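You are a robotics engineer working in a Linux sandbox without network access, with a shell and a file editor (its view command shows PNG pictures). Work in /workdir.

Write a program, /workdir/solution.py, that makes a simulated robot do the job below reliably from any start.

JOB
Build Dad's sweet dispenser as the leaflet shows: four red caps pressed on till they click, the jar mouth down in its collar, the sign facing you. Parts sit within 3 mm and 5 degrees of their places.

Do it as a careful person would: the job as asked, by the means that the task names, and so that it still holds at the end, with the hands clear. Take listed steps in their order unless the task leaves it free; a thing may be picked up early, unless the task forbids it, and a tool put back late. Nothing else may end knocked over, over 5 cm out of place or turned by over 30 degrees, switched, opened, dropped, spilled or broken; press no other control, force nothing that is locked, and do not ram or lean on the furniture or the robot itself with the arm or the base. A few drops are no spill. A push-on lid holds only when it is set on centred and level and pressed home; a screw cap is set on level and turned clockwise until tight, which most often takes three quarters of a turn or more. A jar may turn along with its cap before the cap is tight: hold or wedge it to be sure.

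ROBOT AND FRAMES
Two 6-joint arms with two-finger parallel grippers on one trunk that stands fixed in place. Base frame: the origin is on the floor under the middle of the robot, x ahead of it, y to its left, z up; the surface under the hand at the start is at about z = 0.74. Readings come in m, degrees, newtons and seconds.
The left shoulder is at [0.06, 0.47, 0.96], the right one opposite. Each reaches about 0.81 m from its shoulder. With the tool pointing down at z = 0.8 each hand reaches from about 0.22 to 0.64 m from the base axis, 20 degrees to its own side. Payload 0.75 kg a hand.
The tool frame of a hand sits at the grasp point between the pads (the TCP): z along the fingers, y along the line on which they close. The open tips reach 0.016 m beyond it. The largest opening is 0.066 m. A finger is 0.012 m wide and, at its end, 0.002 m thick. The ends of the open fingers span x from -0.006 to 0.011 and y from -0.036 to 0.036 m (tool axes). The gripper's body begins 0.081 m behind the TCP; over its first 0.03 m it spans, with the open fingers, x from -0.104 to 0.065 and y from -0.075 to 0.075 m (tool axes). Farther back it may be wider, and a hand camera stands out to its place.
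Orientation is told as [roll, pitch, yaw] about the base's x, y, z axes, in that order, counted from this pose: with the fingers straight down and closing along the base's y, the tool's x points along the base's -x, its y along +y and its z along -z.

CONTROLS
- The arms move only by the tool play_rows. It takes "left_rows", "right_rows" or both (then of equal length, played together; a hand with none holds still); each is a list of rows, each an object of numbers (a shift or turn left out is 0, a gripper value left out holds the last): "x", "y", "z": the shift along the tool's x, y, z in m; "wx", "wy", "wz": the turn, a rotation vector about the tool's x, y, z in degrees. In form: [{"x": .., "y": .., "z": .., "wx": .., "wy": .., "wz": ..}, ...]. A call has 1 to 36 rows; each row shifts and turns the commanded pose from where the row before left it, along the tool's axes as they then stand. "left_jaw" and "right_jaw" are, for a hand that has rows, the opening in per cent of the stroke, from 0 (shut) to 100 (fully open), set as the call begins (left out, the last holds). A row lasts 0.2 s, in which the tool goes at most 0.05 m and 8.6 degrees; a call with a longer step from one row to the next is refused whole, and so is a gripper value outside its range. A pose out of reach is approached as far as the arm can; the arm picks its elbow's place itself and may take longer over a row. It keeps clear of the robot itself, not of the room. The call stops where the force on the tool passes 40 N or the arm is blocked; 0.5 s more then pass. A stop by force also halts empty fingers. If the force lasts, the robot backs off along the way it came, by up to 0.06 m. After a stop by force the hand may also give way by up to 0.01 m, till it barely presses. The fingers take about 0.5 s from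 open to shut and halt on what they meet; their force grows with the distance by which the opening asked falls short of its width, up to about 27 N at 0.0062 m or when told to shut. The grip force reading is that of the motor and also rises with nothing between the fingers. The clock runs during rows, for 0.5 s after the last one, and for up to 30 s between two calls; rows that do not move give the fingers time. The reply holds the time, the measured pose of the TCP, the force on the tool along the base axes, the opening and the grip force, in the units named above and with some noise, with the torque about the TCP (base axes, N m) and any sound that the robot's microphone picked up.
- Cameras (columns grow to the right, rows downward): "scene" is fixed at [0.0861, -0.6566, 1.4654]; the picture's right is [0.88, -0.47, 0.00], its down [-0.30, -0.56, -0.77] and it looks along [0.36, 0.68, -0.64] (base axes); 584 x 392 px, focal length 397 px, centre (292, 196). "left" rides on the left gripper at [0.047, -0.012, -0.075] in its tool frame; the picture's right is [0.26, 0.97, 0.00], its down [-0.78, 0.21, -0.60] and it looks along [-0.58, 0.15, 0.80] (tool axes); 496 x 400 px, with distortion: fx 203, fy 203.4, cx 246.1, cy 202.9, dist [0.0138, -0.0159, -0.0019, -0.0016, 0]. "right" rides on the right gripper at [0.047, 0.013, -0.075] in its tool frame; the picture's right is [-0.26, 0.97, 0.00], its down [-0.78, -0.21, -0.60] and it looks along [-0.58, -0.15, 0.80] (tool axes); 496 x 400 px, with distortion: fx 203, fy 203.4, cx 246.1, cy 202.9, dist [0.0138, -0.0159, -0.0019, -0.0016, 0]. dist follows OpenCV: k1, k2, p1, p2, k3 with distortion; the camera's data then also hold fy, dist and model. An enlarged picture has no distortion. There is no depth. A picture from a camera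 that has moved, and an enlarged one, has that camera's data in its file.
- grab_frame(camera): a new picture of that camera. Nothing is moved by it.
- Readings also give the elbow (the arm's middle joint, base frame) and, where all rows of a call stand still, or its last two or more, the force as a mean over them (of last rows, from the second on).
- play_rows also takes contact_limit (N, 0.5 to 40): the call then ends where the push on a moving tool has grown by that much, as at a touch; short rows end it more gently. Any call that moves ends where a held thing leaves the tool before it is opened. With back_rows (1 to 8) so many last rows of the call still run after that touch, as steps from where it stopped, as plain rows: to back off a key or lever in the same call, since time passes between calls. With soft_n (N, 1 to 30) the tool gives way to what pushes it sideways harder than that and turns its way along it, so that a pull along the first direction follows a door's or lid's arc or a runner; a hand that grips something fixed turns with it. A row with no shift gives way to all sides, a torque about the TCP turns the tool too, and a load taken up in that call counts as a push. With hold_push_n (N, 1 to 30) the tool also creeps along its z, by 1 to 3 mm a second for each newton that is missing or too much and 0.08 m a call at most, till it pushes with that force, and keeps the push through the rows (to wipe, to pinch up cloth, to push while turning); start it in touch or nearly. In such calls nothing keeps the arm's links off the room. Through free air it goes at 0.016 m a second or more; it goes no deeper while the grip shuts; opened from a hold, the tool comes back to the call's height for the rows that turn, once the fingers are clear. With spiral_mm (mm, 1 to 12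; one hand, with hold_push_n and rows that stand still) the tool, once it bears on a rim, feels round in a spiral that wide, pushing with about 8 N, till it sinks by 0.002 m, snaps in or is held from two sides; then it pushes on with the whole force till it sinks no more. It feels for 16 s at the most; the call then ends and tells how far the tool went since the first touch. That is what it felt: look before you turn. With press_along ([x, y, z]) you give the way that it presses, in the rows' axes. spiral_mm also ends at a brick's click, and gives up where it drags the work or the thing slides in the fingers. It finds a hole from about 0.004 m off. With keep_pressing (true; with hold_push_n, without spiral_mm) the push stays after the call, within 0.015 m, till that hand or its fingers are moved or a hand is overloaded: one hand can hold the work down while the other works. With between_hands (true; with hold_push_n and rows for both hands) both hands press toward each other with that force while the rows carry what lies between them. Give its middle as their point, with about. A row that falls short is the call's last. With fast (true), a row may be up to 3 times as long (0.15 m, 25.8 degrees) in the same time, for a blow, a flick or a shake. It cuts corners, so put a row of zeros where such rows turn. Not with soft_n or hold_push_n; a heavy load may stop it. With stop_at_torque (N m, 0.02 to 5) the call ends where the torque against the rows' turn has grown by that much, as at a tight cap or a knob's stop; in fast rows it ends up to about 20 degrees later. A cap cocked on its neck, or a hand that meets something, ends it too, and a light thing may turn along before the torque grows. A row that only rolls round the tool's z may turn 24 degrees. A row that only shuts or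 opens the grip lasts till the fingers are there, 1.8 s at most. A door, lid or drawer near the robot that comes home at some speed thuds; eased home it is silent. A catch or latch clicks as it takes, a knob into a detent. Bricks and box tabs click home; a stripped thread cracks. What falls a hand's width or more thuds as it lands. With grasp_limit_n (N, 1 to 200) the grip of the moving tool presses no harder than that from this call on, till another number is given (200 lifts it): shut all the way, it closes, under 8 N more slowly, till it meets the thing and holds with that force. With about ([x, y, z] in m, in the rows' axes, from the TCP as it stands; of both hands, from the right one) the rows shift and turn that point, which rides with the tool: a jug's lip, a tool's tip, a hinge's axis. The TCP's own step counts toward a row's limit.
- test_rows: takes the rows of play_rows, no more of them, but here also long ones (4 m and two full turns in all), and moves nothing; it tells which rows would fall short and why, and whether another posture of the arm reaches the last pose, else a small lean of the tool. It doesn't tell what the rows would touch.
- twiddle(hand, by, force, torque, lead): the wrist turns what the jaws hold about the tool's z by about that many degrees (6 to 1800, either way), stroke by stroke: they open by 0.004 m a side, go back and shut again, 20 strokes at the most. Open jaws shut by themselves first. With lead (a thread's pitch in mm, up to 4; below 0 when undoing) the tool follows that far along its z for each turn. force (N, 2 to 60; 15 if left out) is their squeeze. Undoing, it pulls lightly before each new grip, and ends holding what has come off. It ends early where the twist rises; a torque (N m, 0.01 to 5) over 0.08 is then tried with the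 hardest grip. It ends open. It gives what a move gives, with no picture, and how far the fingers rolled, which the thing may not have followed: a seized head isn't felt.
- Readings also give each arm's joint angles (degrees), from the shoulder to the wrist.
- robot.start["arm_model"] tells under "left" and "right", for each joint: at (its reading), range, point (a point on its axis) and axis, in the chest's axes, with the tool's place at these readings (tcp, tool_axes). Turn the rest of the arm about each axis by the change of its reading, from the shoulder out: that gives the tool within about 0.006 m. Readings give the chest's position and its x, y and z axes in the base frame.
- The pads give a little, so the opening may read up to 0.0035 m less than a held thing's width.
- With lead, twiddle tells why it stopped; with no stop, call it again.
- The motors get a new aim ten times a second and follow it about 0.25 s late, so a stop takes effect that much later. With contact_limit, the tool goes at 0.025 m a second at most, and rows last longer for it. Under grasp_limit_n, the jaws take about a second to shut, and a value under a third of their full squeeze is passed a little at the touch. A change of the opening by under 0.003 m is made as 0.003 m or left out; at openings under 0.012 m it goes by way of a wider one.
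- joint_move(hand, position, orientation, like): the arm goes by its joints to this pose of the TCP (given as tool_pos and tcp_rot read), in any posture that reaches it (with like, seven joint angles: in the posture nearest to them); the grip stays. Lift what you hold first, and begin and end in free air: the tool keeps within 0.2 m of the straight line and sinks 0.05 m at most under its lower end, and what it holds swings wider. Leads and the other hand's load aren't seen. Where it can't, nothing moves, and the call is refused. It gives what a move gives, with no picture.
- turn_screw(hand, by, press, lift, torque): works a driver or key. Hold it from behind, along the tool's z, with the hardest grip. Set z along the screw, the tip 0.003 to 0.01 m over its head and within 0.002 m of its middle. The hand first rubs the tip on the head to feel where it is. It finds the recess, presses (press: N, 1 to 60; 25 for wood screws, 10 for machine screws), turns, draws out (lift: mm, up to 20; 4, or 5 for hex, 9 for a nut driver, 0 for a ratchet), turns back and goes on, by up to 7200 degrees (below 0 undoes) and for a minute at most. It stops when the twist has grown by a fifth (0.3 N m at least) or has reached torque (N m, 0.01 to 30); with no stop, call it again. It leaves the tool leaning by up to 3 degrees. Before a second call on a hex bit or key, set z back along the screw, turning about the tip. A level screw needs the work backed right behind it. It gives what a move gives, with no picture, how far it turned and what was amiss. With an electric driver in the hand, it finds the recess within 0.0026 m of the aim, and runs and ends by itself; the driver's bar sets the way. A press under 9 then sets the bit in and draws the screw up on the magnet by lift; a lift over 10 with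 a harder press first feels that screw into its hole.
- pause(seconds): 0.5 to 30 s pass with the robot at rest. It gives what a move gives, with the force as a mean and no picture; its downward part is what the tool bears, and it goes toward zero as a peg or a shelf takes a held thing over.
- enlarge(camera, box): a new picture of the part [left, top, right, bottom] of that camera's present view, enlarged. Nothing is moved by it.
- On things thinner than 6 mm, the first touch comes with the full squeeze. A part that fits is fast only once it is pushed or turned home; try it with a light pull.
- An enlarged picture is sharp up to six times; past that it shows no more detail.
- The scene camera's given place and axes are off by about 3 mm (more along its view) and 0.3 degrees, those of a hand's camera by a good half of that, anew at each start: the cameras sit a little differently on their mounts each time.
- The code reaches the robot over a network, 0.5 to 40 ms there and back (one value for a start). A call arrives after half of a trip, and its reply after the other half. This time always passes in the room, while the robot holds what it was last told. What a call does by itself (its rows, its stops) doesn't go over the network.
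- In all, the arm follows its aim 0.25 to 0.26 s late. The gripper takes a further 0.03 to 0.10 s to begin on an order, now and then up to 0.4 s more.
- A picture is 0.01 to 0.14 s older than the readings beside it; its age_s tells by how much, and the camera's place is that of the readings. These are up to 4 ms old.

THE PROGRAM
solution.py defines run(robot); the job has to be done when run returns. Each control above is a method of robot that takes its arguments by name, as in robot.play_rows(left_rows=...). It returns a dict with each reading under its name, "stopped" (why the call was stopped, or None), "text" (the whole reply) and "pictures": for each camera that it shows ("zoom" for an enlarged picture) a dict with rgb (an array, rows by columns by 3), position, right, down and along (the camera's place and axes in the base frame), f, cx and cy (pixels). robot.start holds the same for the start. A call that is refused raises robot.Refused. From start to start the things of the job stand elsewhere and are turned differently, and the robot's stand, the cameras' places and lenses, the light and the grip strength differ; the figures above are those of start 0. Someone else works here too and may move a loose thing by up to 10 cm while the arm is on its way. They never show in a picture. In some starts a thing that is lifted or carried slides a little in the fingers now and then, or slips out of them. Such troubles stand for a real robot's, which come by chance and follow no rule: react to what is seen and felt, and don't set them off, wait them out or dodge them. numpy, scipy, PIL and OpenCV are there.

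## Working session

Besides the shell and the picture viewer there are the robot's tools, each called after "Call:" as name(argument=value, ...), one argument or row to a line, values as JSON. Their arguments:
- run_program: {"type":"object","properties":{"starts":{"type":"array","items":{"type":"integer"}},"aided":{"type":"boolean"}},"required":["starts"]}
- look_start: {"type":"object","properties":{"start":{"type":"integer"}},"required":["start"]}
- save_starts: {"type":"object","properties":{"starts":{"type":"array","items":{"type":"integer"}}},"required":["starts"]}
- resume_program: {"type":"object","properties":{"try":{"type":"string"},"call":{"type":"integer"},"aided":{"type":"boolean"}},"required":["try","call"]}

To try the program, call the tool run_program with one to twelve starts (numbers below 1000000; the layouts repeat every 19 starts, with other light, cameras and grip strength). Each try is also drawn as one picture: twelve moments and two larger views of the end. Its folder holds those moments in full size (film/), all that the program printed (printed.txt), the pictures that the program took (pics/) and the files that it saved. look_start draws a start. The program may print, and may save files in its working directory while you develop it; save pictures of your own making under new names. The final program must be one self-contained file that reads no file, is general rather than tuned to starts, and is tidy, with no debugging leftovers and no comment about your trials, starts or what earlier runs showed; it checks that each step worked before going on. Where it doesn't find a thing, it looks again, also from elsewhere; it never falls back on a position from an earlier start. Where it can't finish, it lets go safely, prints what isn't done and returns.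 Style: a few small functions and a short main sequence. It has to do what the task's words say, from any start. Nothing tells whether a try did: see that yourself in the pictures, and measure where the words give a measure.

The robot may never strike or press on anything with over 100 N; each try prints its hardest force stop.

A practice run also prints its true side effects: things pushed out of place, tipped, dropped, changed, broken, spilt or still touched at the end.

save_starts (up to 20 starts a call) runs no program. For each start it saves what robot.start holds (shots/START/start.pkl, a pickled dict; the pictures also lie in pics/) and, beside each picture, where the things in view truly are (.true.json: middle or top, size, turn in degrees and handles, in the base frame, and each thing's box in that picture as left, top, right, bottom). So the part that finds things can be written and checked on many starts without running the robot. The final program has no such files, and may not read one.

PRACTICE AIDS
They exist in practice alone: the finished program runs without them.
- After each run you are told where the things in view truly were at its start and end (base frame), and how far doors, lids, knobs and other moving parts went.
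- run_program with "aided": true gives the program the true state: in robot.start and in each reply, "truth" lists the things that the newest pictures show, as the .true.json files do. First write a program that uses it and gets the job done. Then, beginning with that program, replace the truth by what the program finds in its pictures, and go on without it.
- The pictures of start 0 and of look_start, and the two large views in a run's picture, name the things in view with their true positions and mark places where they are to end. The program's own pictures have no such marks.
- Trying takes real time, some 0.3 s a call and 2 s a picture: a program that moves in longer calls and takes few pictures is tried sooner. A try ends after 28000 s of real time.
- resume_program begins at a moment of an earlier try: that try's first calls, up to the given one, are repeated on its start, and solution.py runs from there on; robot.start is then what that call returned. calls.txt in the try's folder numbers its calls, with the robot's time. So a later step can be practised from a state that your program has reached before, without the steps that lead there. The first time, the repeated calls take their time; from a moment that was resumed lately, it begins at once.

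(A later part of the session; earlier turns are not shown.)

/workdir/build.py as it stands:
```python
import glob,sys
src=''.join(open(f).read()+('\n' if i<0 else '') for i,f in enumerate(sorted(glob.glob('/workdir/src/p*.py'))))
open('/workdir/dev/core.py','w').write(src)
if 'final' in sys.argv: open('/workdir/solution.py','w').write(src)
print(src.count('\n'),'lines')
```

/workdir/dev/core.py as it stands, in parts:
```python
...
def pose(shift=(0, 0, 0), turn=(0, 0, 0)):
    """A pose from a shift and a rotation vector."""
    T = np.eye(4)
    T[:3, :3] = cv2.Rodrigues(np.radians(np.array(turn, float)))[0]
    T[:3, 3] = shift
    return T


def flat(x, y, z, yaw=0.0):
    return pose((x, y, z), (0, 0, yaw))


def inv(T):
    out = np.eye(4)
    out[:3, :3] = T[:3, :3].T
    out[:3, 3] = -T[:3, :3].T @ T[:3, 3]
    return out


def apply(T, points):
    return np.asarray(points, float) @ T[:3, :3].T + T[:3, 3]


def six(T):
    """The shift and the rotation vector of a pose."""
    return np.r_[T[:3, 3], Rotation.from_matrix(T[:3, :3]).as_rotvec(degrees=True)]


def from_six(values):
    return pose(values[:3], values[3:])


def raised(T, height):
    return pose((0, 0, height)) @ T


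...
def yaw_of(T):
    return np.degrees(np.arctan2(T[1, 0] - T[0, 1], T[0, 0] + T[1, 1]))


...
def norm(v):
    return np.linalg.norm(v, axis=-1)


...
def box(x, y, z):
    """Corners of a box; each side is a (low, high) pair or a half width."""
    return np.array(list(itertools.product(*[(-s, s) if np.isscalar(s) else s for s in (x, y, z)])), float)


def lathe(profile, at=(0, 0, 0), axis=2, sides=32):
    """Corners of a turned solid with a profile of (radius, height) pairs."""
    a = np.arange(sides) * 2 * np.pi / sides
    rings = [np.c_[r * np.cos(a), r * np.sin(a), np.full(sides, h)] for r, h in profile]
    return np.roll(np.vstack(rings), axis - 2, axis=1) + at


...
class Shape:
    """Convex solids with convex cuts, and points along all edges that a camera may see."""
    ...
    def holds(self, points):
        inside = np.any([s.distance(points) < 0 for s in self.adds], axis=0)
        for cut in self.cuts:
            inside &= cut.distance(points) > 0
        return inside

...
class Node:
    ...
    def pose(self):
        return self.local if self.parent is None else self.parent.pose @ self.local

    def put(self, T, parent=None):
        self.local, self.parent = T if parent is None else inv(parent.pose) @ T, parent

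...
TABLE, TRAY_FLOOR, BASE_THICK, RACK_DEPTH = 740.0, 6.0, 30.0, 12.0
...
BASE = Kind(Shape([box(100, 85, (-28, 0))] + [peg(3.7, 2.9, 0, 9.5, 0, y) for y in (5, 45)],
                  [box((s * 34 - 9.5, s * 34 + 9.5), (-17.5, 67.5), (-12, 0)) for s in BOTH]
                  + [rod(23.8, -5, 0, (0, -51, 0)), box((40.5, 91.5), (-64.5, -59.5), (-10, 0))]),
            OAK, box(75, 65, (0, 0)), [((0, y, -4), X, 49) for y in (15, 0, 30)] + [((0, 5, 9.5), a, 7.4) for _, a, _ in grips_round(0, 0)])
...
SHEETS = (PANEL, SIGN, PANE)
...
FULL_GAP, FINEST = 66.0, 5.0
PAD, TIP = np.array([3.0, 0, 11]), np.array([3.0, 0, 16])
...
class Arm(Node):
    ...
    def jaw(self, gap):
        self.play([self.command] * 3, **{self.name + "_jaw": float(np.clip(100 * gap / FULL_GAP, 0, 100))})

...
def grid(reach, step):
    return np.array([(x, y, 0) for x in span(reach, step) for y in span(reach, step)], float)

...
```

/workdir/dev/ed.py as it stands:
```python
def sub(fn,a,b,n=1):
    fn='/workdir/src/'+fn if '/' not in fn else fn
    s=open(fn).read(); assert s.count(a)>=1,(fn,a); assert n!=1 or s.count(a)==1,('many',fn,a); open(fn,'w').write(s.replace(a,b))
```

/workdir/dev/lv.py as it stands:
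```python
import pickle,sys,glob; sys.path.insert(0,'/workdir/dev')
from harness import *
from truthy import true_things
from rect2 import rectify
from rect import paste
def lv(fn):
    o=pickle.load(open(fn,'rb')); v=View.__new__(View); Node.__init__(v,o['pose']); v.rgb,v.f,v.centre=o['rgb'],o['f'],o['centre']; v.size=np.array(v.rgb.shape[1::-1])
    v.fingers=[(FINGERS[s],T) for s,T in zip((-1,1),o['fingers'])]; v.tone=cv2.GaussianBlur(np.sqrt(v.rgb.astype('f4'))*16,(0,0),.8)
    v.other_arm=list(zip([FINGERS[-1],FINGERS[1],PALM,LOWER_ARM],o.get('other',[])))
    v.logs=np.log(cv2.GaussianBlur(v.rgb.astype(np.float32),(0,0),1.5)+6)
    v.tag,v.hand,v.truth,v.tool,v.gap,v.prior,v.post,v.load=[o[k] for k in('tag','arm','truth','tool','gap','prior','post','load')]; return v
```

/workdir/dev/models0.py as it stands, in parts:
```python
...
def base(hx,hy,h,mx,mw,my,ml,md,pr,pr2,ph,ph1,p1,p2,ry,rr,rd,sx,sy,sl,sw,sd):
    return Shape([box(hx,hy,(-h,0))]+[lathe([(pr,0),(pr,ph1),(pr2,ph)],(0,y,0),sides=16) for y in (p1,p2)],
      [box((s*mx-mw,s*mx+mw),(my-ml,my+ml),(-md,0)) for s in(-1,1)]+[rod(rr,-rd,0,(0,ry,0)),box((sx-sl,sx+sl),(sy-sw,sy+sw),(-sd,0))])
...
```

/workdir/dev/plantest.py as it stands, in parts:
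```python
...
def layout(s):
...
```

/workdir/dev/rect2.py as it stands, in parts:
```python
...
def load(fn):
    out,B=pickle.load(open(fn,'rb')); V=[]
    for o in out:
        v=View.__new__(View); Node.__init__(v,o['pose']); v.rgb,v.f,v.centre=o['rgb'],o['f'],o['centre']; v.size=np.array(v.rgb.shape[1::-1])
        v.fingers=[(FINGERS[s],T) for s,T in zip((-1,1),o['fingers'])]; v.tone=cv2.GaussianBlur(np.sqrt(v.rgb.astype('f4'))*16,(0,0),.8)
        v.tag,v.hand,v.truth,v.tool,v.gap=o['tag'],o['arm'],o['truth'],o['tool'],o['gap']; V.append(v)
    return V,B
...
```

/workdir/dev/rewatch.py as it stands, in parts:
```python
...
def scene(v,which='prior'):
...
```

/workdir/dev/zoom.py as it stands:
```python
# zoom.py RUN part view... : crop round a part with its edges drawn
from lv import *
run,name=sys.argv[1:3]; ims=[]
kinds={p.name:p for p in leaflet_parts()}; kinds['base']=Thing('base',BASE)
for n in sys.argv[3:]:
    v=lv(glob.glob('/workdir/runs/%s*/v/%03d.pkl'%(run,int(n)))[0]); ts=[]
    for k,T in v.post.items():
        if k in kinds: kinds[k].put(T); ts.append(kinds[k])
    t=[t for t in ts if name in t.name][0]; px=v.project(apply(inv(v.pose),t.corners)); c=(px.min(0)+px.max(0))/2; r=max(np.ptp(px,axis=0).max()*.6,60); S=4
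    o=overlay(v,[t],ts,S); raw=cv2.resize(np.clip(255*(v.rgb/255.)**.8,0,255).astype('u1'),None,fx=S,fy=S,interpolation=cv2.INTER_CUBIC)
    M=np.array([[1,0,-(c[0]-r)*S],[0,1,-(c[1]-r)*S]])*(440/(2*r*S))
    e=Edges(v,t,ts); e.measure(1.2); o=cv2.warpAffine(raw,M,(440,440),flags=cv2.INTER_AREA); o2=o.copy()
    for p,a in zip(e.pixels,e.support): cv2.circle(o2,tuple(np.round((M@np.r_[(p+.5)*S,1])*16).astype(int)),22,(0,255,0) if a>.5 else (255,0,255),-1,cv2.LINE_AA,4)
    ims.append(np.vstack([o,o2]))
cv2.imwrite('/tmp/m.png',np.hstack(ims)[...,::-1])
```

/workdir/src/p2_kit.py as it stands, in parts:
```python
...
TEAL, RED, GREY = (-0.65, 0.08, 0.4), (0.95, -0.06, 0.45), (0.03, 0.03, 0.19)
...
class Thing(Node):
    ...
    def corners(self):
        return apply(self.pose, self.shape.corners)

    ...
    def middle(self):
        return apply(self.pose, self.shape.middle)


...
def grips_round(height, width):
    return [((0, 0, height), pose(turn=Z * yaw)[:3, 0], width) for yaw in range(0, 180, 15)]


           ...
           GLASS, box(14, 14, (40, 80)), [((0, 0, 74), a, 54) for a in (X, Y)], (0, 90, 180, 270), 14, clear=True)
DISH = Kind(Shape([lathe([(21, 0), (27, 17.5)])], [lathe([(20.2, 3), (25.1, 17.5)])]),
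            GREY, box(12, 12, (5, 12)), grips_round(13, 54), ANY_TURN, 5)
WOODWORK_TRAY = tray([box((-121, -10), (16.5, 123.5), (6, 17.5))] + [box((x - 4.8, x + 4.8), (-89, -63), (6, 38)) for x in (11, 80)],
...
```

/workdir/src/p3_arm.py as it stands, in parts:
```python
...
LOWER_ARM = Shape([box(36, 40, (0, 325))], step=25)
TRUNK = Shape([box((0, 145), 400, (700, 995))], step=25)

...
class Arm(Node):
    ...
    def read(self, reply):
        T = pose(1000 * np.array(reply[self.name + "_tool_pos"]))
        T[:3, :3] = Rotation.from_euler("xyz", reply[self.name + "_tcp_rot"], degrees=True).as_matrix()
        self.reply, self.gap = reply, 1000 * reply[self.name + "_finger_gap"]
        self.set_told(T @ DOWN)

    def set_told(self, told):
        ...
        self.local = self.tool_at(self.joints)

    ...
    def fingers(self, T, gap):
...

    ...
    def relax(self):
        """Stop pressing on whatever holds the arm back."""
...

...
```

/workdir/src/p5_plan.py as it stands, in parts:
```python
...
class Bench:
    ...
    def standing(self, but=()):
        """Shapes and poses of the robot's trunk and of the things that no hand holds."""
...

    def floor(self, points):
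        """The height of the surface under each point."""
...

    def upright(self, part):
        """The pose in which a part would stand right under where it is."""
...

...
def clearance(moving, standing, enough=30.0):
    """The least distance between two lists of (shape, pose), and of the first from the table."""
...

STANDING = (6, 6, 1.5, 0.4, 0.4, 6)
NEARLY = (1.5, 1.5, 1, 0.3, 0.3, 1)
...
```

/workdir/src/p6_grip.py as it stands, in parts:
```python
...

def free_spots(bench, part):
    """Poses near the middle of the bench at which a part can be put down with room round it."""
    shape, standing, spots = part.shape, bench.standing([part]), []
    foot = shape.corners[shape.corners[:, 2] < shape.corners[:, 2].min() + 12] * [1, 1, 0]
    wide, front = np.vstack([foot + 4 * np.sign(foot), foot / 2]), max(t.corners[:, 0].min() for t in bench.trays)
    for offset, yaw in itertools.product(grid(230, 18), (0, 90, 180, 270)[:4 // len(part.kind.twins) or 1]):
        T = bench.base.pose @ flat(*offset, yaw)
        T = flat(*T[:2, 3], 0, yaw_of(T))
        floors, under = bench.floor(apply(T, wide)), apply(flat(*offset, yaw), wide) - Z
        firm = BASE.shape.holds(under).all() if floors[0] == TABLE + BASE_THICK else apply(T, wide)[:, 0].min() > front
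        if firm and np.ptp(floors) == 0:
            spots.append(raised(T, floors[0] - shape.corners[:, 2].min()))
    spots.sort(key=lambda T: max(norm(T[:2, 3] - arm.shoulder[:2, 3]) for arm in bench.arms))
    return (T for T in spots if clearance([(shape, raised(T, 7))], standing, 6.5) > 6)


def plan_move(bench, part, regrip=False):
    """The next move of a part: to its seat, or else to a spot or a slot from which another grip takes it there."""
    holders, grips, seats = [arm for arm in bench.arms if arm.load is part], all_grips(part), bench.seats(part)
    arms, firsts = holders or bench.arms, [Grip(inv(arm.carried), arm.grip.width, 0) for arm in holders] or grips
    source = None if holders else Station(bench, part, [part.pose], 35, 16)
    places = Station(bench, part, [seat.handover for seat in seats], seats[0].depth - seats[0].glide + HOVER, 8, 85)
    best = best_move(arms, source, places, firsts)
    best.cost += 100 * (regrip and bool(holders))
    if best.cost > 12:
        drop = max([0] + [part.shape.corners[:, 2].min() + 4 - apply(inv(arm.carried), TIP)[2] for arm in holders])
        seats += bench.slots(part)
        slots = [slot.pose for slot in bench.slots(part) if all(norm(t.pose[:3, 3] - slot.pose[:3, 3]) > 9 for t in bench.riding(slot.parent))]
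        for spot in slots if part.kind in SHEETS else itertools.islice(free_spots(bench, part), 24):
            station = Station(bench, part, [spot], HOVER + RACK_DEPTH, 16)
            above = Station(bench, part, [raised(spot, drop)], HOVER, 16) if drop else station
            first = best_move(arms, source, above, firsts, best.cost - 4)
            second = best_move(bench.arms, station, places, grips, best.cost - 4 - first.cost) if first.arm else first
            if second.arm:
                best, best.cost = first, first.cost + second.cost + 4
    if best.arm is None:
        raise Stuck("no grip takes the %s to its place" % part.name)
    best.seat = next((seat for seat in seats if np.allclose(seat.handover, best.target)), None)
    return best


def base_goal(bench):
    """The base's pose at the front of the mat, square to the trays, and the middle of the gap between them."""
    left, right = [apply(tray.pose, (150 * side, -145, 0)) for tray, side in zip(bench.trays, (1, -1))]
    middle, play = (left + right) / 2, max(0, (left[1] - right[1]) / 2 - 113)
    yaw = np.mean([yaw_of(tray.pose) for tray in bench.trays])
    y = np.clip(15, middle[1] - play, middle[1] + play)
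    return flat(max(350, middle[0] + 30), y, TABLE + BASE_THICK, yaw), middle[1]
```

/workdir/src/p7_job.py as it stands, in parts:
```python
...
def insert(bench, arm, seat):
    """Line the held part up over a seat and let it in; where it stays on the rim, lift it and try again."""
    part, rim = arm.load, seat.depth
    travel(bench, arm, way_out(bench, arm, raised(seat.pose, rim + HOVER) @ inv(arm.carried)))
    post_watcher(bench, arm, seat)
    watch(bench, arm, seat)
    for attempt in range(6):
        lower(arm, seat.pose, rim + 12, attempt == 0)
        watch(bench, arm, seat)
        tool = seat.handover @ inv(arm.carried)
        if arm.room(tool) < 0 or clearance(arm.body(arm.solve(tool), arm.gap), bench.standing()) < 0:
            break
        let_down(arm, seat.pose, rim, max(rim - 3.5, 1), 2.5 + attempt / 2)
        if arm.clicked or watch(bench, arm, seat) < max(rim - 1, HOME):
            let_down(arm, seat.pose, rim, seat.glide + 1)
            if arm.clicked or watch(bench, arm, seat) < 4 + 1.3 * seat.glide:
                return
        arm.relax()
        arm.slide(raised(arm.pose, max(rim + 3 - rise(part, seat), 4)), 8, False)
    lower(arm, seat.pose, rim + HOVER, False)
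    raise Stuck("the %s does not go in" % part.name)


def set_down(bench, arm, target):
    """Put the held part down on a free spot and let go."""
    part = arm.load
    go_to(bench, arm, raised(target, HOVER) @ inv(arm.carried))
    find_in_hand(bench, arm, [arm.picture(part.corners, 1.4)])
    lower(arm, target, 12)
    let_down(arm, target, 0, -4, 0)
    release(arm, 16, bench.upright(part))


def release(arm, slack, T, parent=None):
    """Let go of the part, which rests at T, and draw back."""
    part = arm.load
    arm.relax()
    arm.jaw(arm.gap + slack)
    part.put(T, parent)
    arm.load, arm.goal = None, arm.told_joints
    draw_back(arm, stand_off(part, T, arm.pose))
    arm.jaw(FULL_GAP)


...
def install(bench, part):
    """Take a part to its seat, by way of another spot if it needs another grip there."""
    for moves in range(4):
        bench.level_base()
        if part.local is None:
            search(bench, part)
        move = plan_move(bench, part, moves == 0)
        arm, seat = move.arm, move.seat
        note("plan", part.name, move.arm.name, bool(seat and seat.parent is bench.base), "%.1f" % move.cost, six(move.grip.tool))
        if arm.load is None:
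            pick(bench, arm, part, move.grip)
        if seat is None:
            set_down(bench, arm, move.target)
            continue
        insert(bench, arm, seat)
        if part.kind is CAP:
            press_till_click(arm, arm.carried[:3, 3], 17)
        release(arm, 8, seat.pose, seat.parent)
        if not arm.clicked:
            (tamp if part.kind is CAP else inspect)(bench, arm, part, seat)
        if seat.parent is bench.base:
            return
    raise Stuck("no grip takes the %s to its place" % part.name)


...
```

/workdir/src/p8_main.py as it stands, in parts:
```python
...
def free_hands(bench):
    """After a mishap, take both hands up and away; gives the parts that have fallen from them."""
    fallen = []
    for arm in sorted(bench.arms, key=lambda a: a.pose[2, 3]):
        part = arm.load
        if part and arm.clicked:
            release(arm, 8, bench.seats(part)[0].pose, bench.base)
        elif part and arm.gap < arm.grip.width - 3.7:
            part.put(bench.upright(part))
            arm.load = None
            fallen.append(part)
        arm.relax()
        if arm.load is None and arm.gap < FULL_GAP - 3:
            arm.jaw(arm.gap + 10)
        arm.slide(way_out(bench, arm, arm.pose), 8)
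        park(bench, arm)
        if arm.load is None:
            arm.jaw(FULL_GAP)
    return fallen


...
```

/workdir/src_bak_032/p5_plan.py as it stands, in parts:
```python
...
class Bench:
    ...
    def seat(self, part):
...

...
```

View /tmp/m.png

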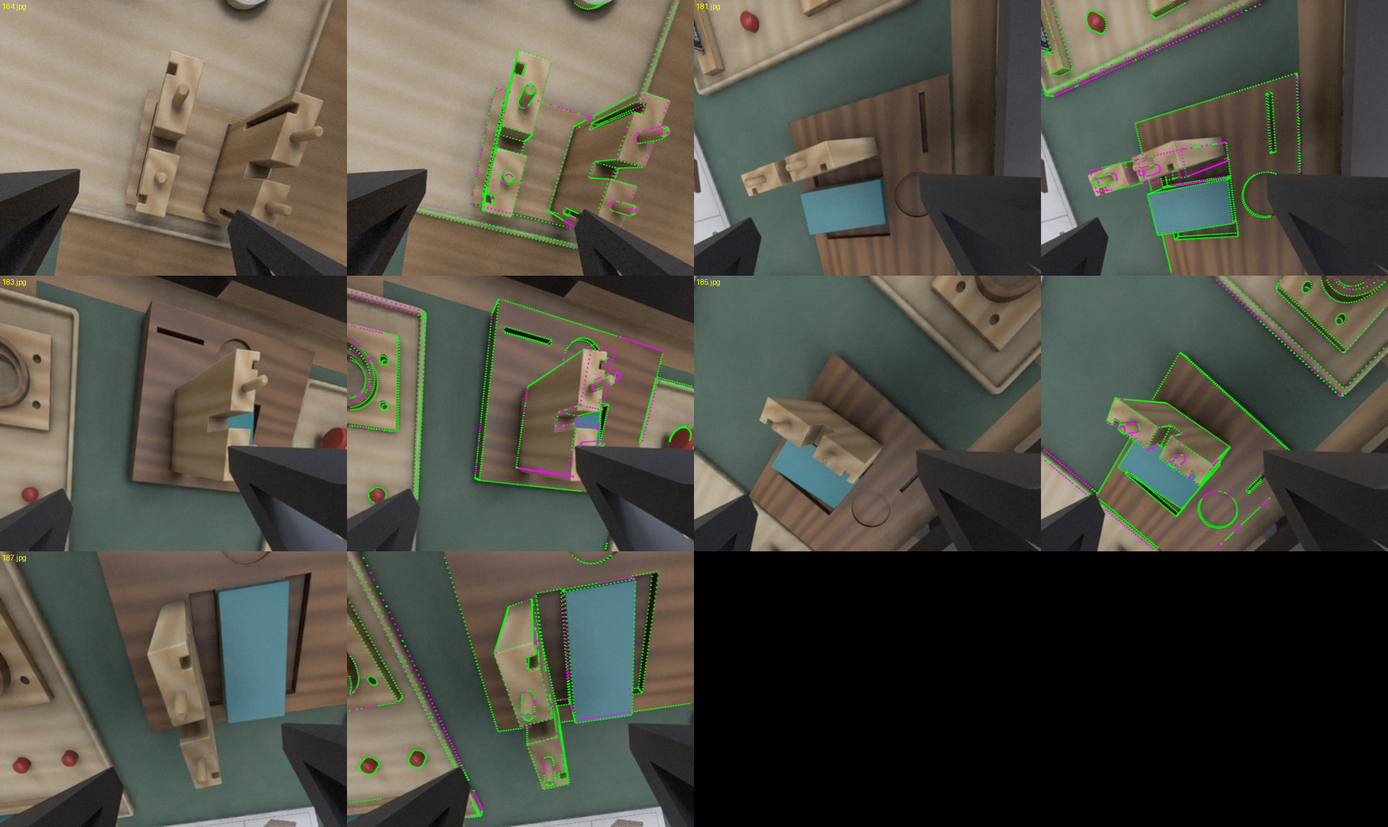

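```bash
cd /workdir && python3 - <<'E'
import sys; sys.path.insert(0,'dev')
from ed import sub
sub('p2_kit.py','''Shape([lathe([(21, 0), (27, 17.5)])], [lathe([(20.2, 3), (25.1, 17.5)])]),
            GREY, box(12, 12, (5, 12)), grips_round(13, 54)''','''Shape([lathe([(20.8, 0), (27, 17)])], [lathe([(20, 1.4), (26.6, 17)])]),
            GREY, box(12, 12, (5, 12)), grips_round(14.5, 54)''')
sub('p5_plan.py','STANDING = (6, 6, 1.5, 0.4, 0.4, 6)','STANDING = (6, 6, 0.4, 0.4, 0.4, 6)')
sub('p6_grip.py','''        drop = max([0] + [part.shape.corners[:, 2].min() + 4 - apply(inv(arm.carried), TIP)[2] for arm in holders])
''','''        tips = [apply(T, shape.corners)[:, 2].min() for arm in holders for shape, T in arm.fingers(inv(arm.carried), arm.gap)]
        drop = max([0] + [part.shape.corners[:, 2].min() + 3.5 - tip for tip in tips])
''')
sub('p7_job.py','''        tool = seat.handover @ inv(arm.carried)
        if arm.room''','''        tool = raised(seat.handover, 3) @ inv(arm.carried)
        if arm.room''')
sub('p7_job.py','''def release(arm, slack, T, parent=None):
    """Let go of the part, which rests at T, and draw back."""
    part = arm.load
    arm.relax()
    arm.jaw(arm.gap + slack)
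''','''def release(bench, arm, T, parent=None):
    """Let go of the part, which comes to rest at T, opening as wide as there is room for, and draw back."""
    part, gaps = arm.load, np.minimum(arm.gap + np.array([24, 18, 13]), FULL_GAP)
    arm.relax()
    arm.jaw(next((gap for gap in gaps if clearance(arm.fingers(raised(arm.pose, 4), gap), bench.standing()) > 2.5), arm.gap + 8))
''')
sub('p7_job.py','release(arm, 16, bench.upright(part))','release(bench, arm, bench.upright(part))')
sub('p7_job.py','release(arm, 8, seat.pose, seat.parent)','release(bench, arm, seat.pose, seat.parent)')
sub('p8_main.py','release(arm, 8, bench','release(bench, arm, bench')
E
python3 build.py; cat > dev/heldtest.py <<'E'
from plantest import *
rng=np.random.default_rng(0)
for s in map(int,sys.argv[1:]):
    b=layout(s); b.base.put(base_goal(b)[0]); print(s,b.base.pose[:2,3].round(),end=' '); t0=time.time()
    for p in b.parts:
        if p.local is None: print('?',end=' '); p.put(b.base.pose@p.seat,b.base); continue
        out=p.name[:2]+p.name[-1]+':'
        for k in range(5):
            try: m=plan_move(b,p,False)
            except Stuck: out+='STUCK'; break
            a,g=m.arm,m.grip; out+='%s%.0f'%(a.name[0].upper(),m.cost)
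            if a.load is None and k==0:
                a.set_told(p.pose@g.tool); a.gap=g.width; a.load,a.grip=p,g
                a.hold.local=pose(PAD)@from_six(rng.normal(size=6)*[2,.5,2,.5,5,.5]); p.local,p.parent=pose(-PAD)@inv(g.tool),a.hold
                try: m=plan_move(b,p,True); out+='>%.0f'%m.cost
                except Stuck: out+='>STUCK'; a.load=None; break
            a.load=None
            final=m.seat and m.seat.parent is b.base; p.put(*((m.seat.pose,m.seat.parent) if m.seat else (b.upright(p) if 0 else m.target,)))
            if not m.seat: p.put(b.upright(p))
            if final: break
            out+=','
        p.put(b.base.pose@p.seat,b.base); print(out,end=' ')
    print('%.0fs'%(time.time()-t0),flush=True)
E
cd dev; (python3 heldtest.py 0 2 4 5 6 > /tmp/a.txt 2>&1 & python3 heldtest.py 3 7 8 10 17 > /tmp/b.txt 2>&1; wait); cat /tmp/a.txt /tmp/b.txt
```

```text
1757 lines
0 [356.  15.] che:L2>6,L2 rid:L10>8,L4 led:L1>5,L1 drm:L2>STUCK ace:R2>7,R2 bal:R4>9,R4 toe:R5>101 ca1:R8>104 ca2:R6>6,L1 ca3:R4>9,R4 ca4:R1>6,R1 jar:R4>103 dih:STUCK sin:R1>6,R1 23s
2 [350.   5.] che:L2>7,L2 rid:L8>9,R4 led:L1>5,L1 drm:L3>102 ace:R1>6,R1 bal:R3>8,R3 toe:R4>102 ca1:R6>8,L3 ca2:R9>107 ca3:R3>103 ca4:R1>101 jar:R3>102 dih:STUCK sin:R1>5,R1 15s
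4 [350.  -3.] che:L3>7,R2 rid:L7>8,R4 led:L1>6,L1 drm:L3>STUCK ace:R1>6,R1 bal:R3>9,R3 toe:R4>STUCK ca1:R5>8,L3 ca2:R8>STUCK ca3:R2>102 ca4:R1>101 jar:R3>102 dih:STUCK sin:R1>5,R1 15s
5 [ 360. -103.] che:L8>STUCK rid:L5>5,R1 led:L11>6,R1 drm:L5>5,R1 ace:R0>4,R0 bal:R1>5,R1 toe:R1>STUCK ca1:R1>7,R2 ca2:R1>STUCK ca3:R0>101 ca4:R0>8,R1 jar:R1>100 dih:STUCK sin:R1>5,R1 18s
6 [350.  43.] che:L1>5,L1 rid:L3>7,L2 led:L0>4,L0 drm:L1>101 ace:R3>8,R3 bal:R5>11,R5 toe:R9>STUCK ca1:R6>6,L2 ca2:R6>6,L2 ca3:R5>104 ca4:R2>7,R2 jar:R5>103 dih:STUCK sin:R1>5,R1 28s
3 [360. -53.] che:L8>6,R1 rid:L5>4,R0 led:L4>7,R2 drm:L10>20,L11,R3 ace:R1>5,R1 bal:R2>6,R2 toe:R3>100 ca1:R3>101 ca2:R4>106 ca3:R1>101 ? jar:R2>102 dih:STUCK sin:R1>5,R1 16s
7 [350. -53.] che:L8>5,R1 rid:L4>4,R0 led:L4>6,R2 drm:L9>13,L9 ace:R0>5,R0 bal:R1>6,R1 toe:R2>102 ca1:R2>101 ca2:R3>104 ca3:R1>101 ca4:R0>100 jar:R2>101 dih:STUCK sin:R1>5,R1 15s
8 [350.  43.] che:L1>5,L1 rid:L3>6,L2 led:L0>4,L0 drm:L1>7,L2 ace:R3>8,R3 bal:R5>11,R5 toe:R9>11,R6 ca1:R6>7,L2 ca2:R6>7,L2 ca3:R5>8,L3 ? jar:R5>103 dih:STUCK sin:R1>5,R1 31s
10 [413.  -7.] che:L6>11,R4 rid:L7>7,R2 led:L3>9,L3 drm:L9>16,L9 ace:R4>10,R4 bal:R7>13,R7 toe:R7>103 ca1:R11>14,L7 ca2:R8>7,L2 ca3:R7>12,R7 ca4:R2>6,R2 jar:R5>11,R5 dih:L2>102 sin:R5>14,R5 26s
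17 [356. -49.] che:L7>7,R1 rid:L5>5,R0 led:L4>7,R2 drm:L9>14,L9 ace:R1>5,R1 bal:R2>6,R2 toe:R3>STUCK ca1:R3>103 ca2:R4>7,L2 ca3:R1>6,R1 ca4:R0>100 jar:R2>102 dih:STUCK sin:R1>5,R1 18s
```

```bash
cd /workdir && grep -E "drum" runs/039_start62/log.txt | cut -c1-120; grep -E "inspect drum" runs/039_start57/log.txt;  python3 dev/zoom.py 039_start62 drum $(grep -E "(look|inspect) drum" runs/039_start62/log.txt | awk '{n=substr($1,2); if($2=="inspect") print n-1,n; else print n}'); python3 - <<'E'
import json,glob
for s in (0,5):
  for f in glob.glob(f'/workdir/shots/{s}/pics/*scene.true.json'):
    for t in json.load(open(f))['things']:
        if 'drum' in t['name']: print(t)
E
```

```text
#44   find drum 0.95 [401.3 115.2 772.8  -0.    0.1 -90.6] [0.  9.5 9.5 9.5]
#276 plan drum left False 4.4 [  7.   0.  11.   0. 180.   0.]
#279   look drum 8.8 [-0.3  1.   0.2 -0.  -0.1  0.5]
#284 grasp drum [-0.1 -1.3  1.1  0.2  0.4  0.1]
#304 plan drum right True 0.5 [ -5.    0.   11.4 179.3   0.  -15.7]
#307   look drum 8.8 [-1.5 -0.6  1.1 -0.  -0.2  0.1]
#312 grasp drum [-1.3 -0.   1.8 -0.1 -0.   0.2]
#362 inspect drum [8.3] [ 1.  -0.1  0.2  0.4  0.1 -0.1]
== state drum call 362 time 639.4 755.8 cpu 58
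#270 inspect drum [8.9] [-1.4  0.3  0.1  0.6 -0.2  0.1]
{'name': 'dosing drum', 'centre': [0.399, 0.257, 0.773], 'size': [0.107, 0.046, 0.046], 'yaw': -90.0, 'tilt': 9, 'foot_top_z': [0.747, 0.799], 'box': [232, 158, 250, 183]}
{'name': 'dosing drum', 'centre': [0.399, 0.107, 0.773], 'size': [0.107, 0.046, 0.046], 'yaw': -90.0, 'tilt': 9, 'foot_top_z': [0.747, 0.799], 'box': [241, 160, 257, 187]}
```

View /tmp/m.png

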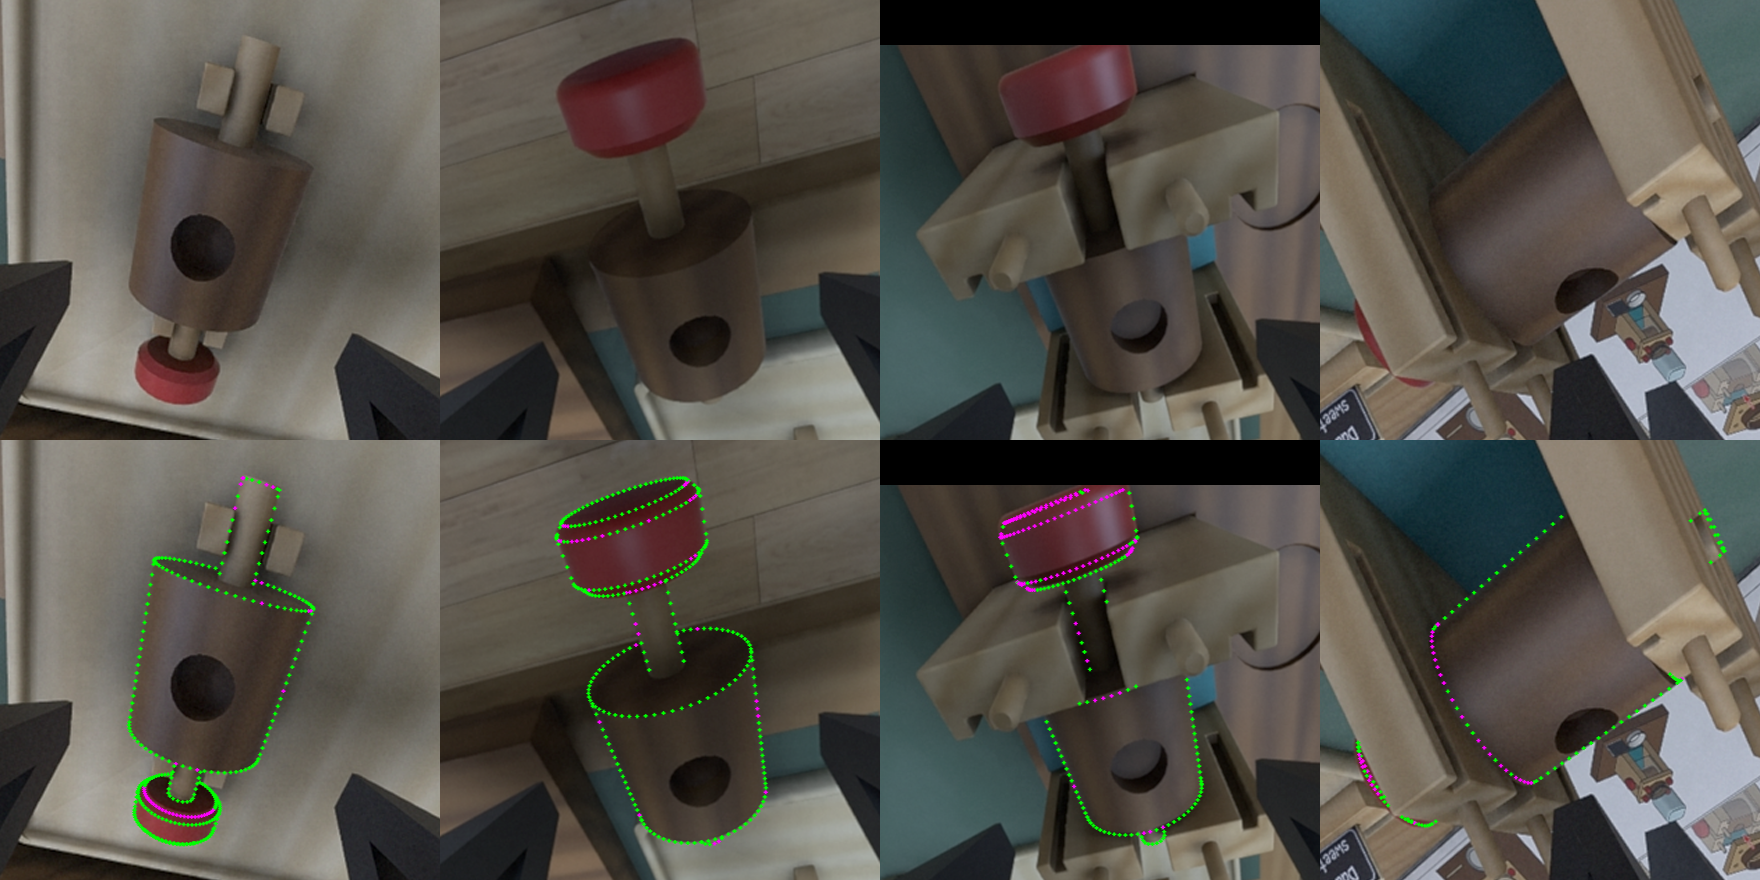

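```bash
cd /workdir && python3 - <<'E'
import sys; sys.path.insert(0,'dev')
from ed import sub
sub('p3_arm.py','box((0, 145), 400, (700, 995))','box((0, 138), 400, (700, 995))')
sub('p6_grip.py','max(350, middle[0] + 30)','max(365, middle[0] + 30)')
s=open('src/p6_grip.py').read()
a=s.index('def free_spots'); b=s.index('def plan_move')
s=s[:a]+'''def free_spots(bench, part):
    """Poses at which a part can be put down with room round it: well spread, and those between the arms first."""
    shape, standing, places, spots = part.shape, bench.standing([part]), [], []
    foot = shape.corners[shape.corners[:, 2] < shape.corners[:, 2].min() + 12] * [1, 1, 0]
    wide, front = np.vstack([foot + 5 * np.sign(foot), foot / 2]), max(t.corners[:, 0].min() for t in bench.trays)
    for offset, yaw in itertools.product(grid(378, 18), (0, 90, 180, 270)[:4 // len(part.kind.twins) or 1]):
        if -90 < offset[1] < 180:
            T = flat(*apply(bench.base.pose, offset)[:2], 0, yaw_of(bench.base.pose) + yaw)
            floors, under = bench.floor(apply(T, wide)), apply(flat(*offset, yaw), wide) - Z
            firm = BASE.shape.holds(under).all() if floors[0] == TABLE + BASE_THICK else apply(T, wide)[:, 0].min() > front
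            if firm and np.ptp(floors) == 0:
                places.append(raised(T, floors[0] - shape.corners[:, 2].min()))
    for T in sorted(places, key=lambda T: max(norm(T[:2, 3] - arm.shoulder[:2, 3]) for arm in bench.arms)):
        apart = all(norm(six(inv(spot) @ T)) > 17 + len(spots) for spot in spots)
        if apart and len(spots) < 48 and clearance([(shape, raised(T, 7))], standing, 6.5) > 6:
            spots.append(T)
    return spots


'''+s[b:]
open('src/p6_grip.py','w').write(s)
sub('p6_grip.py','for spot in slots if part.kind in SHEETS else itertools.islice(free_spots(bench, part), 24):','for spot in slots + ([] if part.kind in SHEETS else free_spots(bench, part)):')
E
python3 build.py; cd dev; (python3 heldtest.py 0 2 4 5 6 > /tmp/a.txt 2>&1 & python3 heldtest.py 3 7 8 10 17 > /tmp/b.txt 2>&1; wait); cat /tmp/a.txt /tmp/b.txt
```

```text
1760 lines
0 [365.  15.] che:L2>7,L2 rid:L11>8,L4 led:L1>5,L1 drm:L3>7,L3 ace:R2>7,R2 bal:R4>10,R4 toe:R6>12,R6 ca1:R10>14,R10 ca2:R6>6,L1 ca3:R4>9,R4 ca4:R1>6,R1 jar:R4>10,R4 dih:STUCK sin:R1>6,R1 52s
2 [365.   5.] che:L3>7,L3 rid:L9>9,R4 led:L1>6,L1 drm:L4>8,L4 ace:R2>6,R2 bal:R4>9,R4 toe:R5>9,R5 ca1:R8>8,L3 ca2:R11>16,R11 ca3:R3>8,R3 ca4:R1>6,R1 jar:R4>9,R4 dih:STUCK sin:R1>5,R1 44s
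4 [365.  -3.] che:L3>8,R3 rid:L8>9,R4 led:L2>6,L1 drm:L4>9,L4 ace:R2>6,R2 bal:R4>9,R4 toe:R5>STUCK ca1:R7>11,L4 ca2:R10>15,R10 ca3:R3>8,R3 ca4:R1>6,R1 jar:R3>8,R3 dih:STUCK sin:R1>5,R1 40s
5 [ 365. -103.] che:L7>7,R0 rid:L5>5,R0 led:L12>7,R1 drm:L5>5,R1 ace:R0>4,R0 bal:R1>6,R1 toe:R2>STUCK ca1:R1>6,R1 ca2:R1>6,R1 ca3:R0>5,R0 ca4:R0>4,R0 jar:R1>5,R1 dih:L11>11,R7 sin:R1>5,R1 47s
6 [365.  43.] che:L1>6,L1 rid:L3>7,L3 led:L1>5,L0 drm:L2>6,L2 ace:R3>8,R3 bal:R6>12,R6 toe:L6>STUCK ca1:R6>6,L2 ca2:R5>6,L1 ca3:R6>12,R6 ca4:R2>7,R2 jar:R5>11,R5 dih:STUCK sin:R1>5,R1 59s
3 [365. -53.] che:L8>14,R6 rid:L5>5,R1 led:L5>8,R2 drm:L11>8,R4 ace:R1>5,R1 bal:R2>6,R2 toe:R3>7,R3 ca1:R3>8,R3 ca2:R4>8,R4 ca3:R1>6,R1 ? jar:R2>6,R2 dih:STUCK sin:R1>5,R1 42s
7 [365. -53.] che:L8>12,R5 rid:L5>5,R1 led:L5>7,R2 drm:L11>8,R4 ace:R1>5,R1 bal:R2>7,R2 toe:R3>8,R3 ca1:R3>7,R3 ca2:R4>7,L2 ca3:R1>6,R1 ca4:R0>5,R0 jar:R2>6,R2 dih:STUCK sin:R1>5,R1 49s
8 [365.  43.] che:L1>6,L1 rid:L3>7,L3 led:L1>5,L0 drm:L2>6,L2 ace:R3>9,R3 bal:R6>12,R6 toe:L6>10,L3 ca1:R6>6,L2 ca2:R5>6,L1 ca3:R6>11,R6 ? jar:R5>11,R5 dih:STUCK sin:R1>5,R1 57s
10 [413.  -7.] che:L6>18,L9 rid:L9>14,L9 led:L3>9,L3 drm:L9>13,L9 ace:R4>10,R4 bal:R7>13,R7 toe:R7>103 ca1:R12>12,L7 ca2:R9>11,L2 ca3:R7>12,R6 ca4:R2>6,R2 jar:R5>11,R5 dih:L2>8,L2 sin:R5>14,R5 56s
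17 [365. -49.] che:L7>18,L9 rid:L5>5,R1 led:L4>8,R3 drm:L11>15,L11 ace:R1>5,R1 bal:R2>7,R2 toe:R3>STUCK ca1:R3>8,R3 ca2:R4>7,L2 ca3:R1>6,R1 ca4:R0>5,R0 jar:R2>6,R2 dih:STUCK sin:R1>5,R1 41s
```

```bash
cd /workdir && wc -l src/*.py && ls dev
```

```text
  218 src/p1_geo.py
  129 src/p2_kit.py
  267 src/p3_arm.py
  179 src/p4_see.py
  376 src/p5_plan.py
  172 src/p6_grip.py
  364 src/p7_job.py
   55 src/p8_main.py
 1760 total
__pycache__
camdata.py
camfit.py
camfit2.py
core.py
dbg.py
dry.py
dry2.py
drysol.py
ed.py
errfit.py
exp.json
exp.py
findtest.py
fitdims.py
fitdish.py
fitfinger.py
fitpar.py
full.py
geo.py
harness.py
heldtest.py
ikfit.py
ikfit2.py
kin.py
lv.py
models0.py
plantest.py
plot.py
rect.py
rect2.py
rewatch.py
st.py
sysid.py
truthy.py
util.py
zoom.py
```

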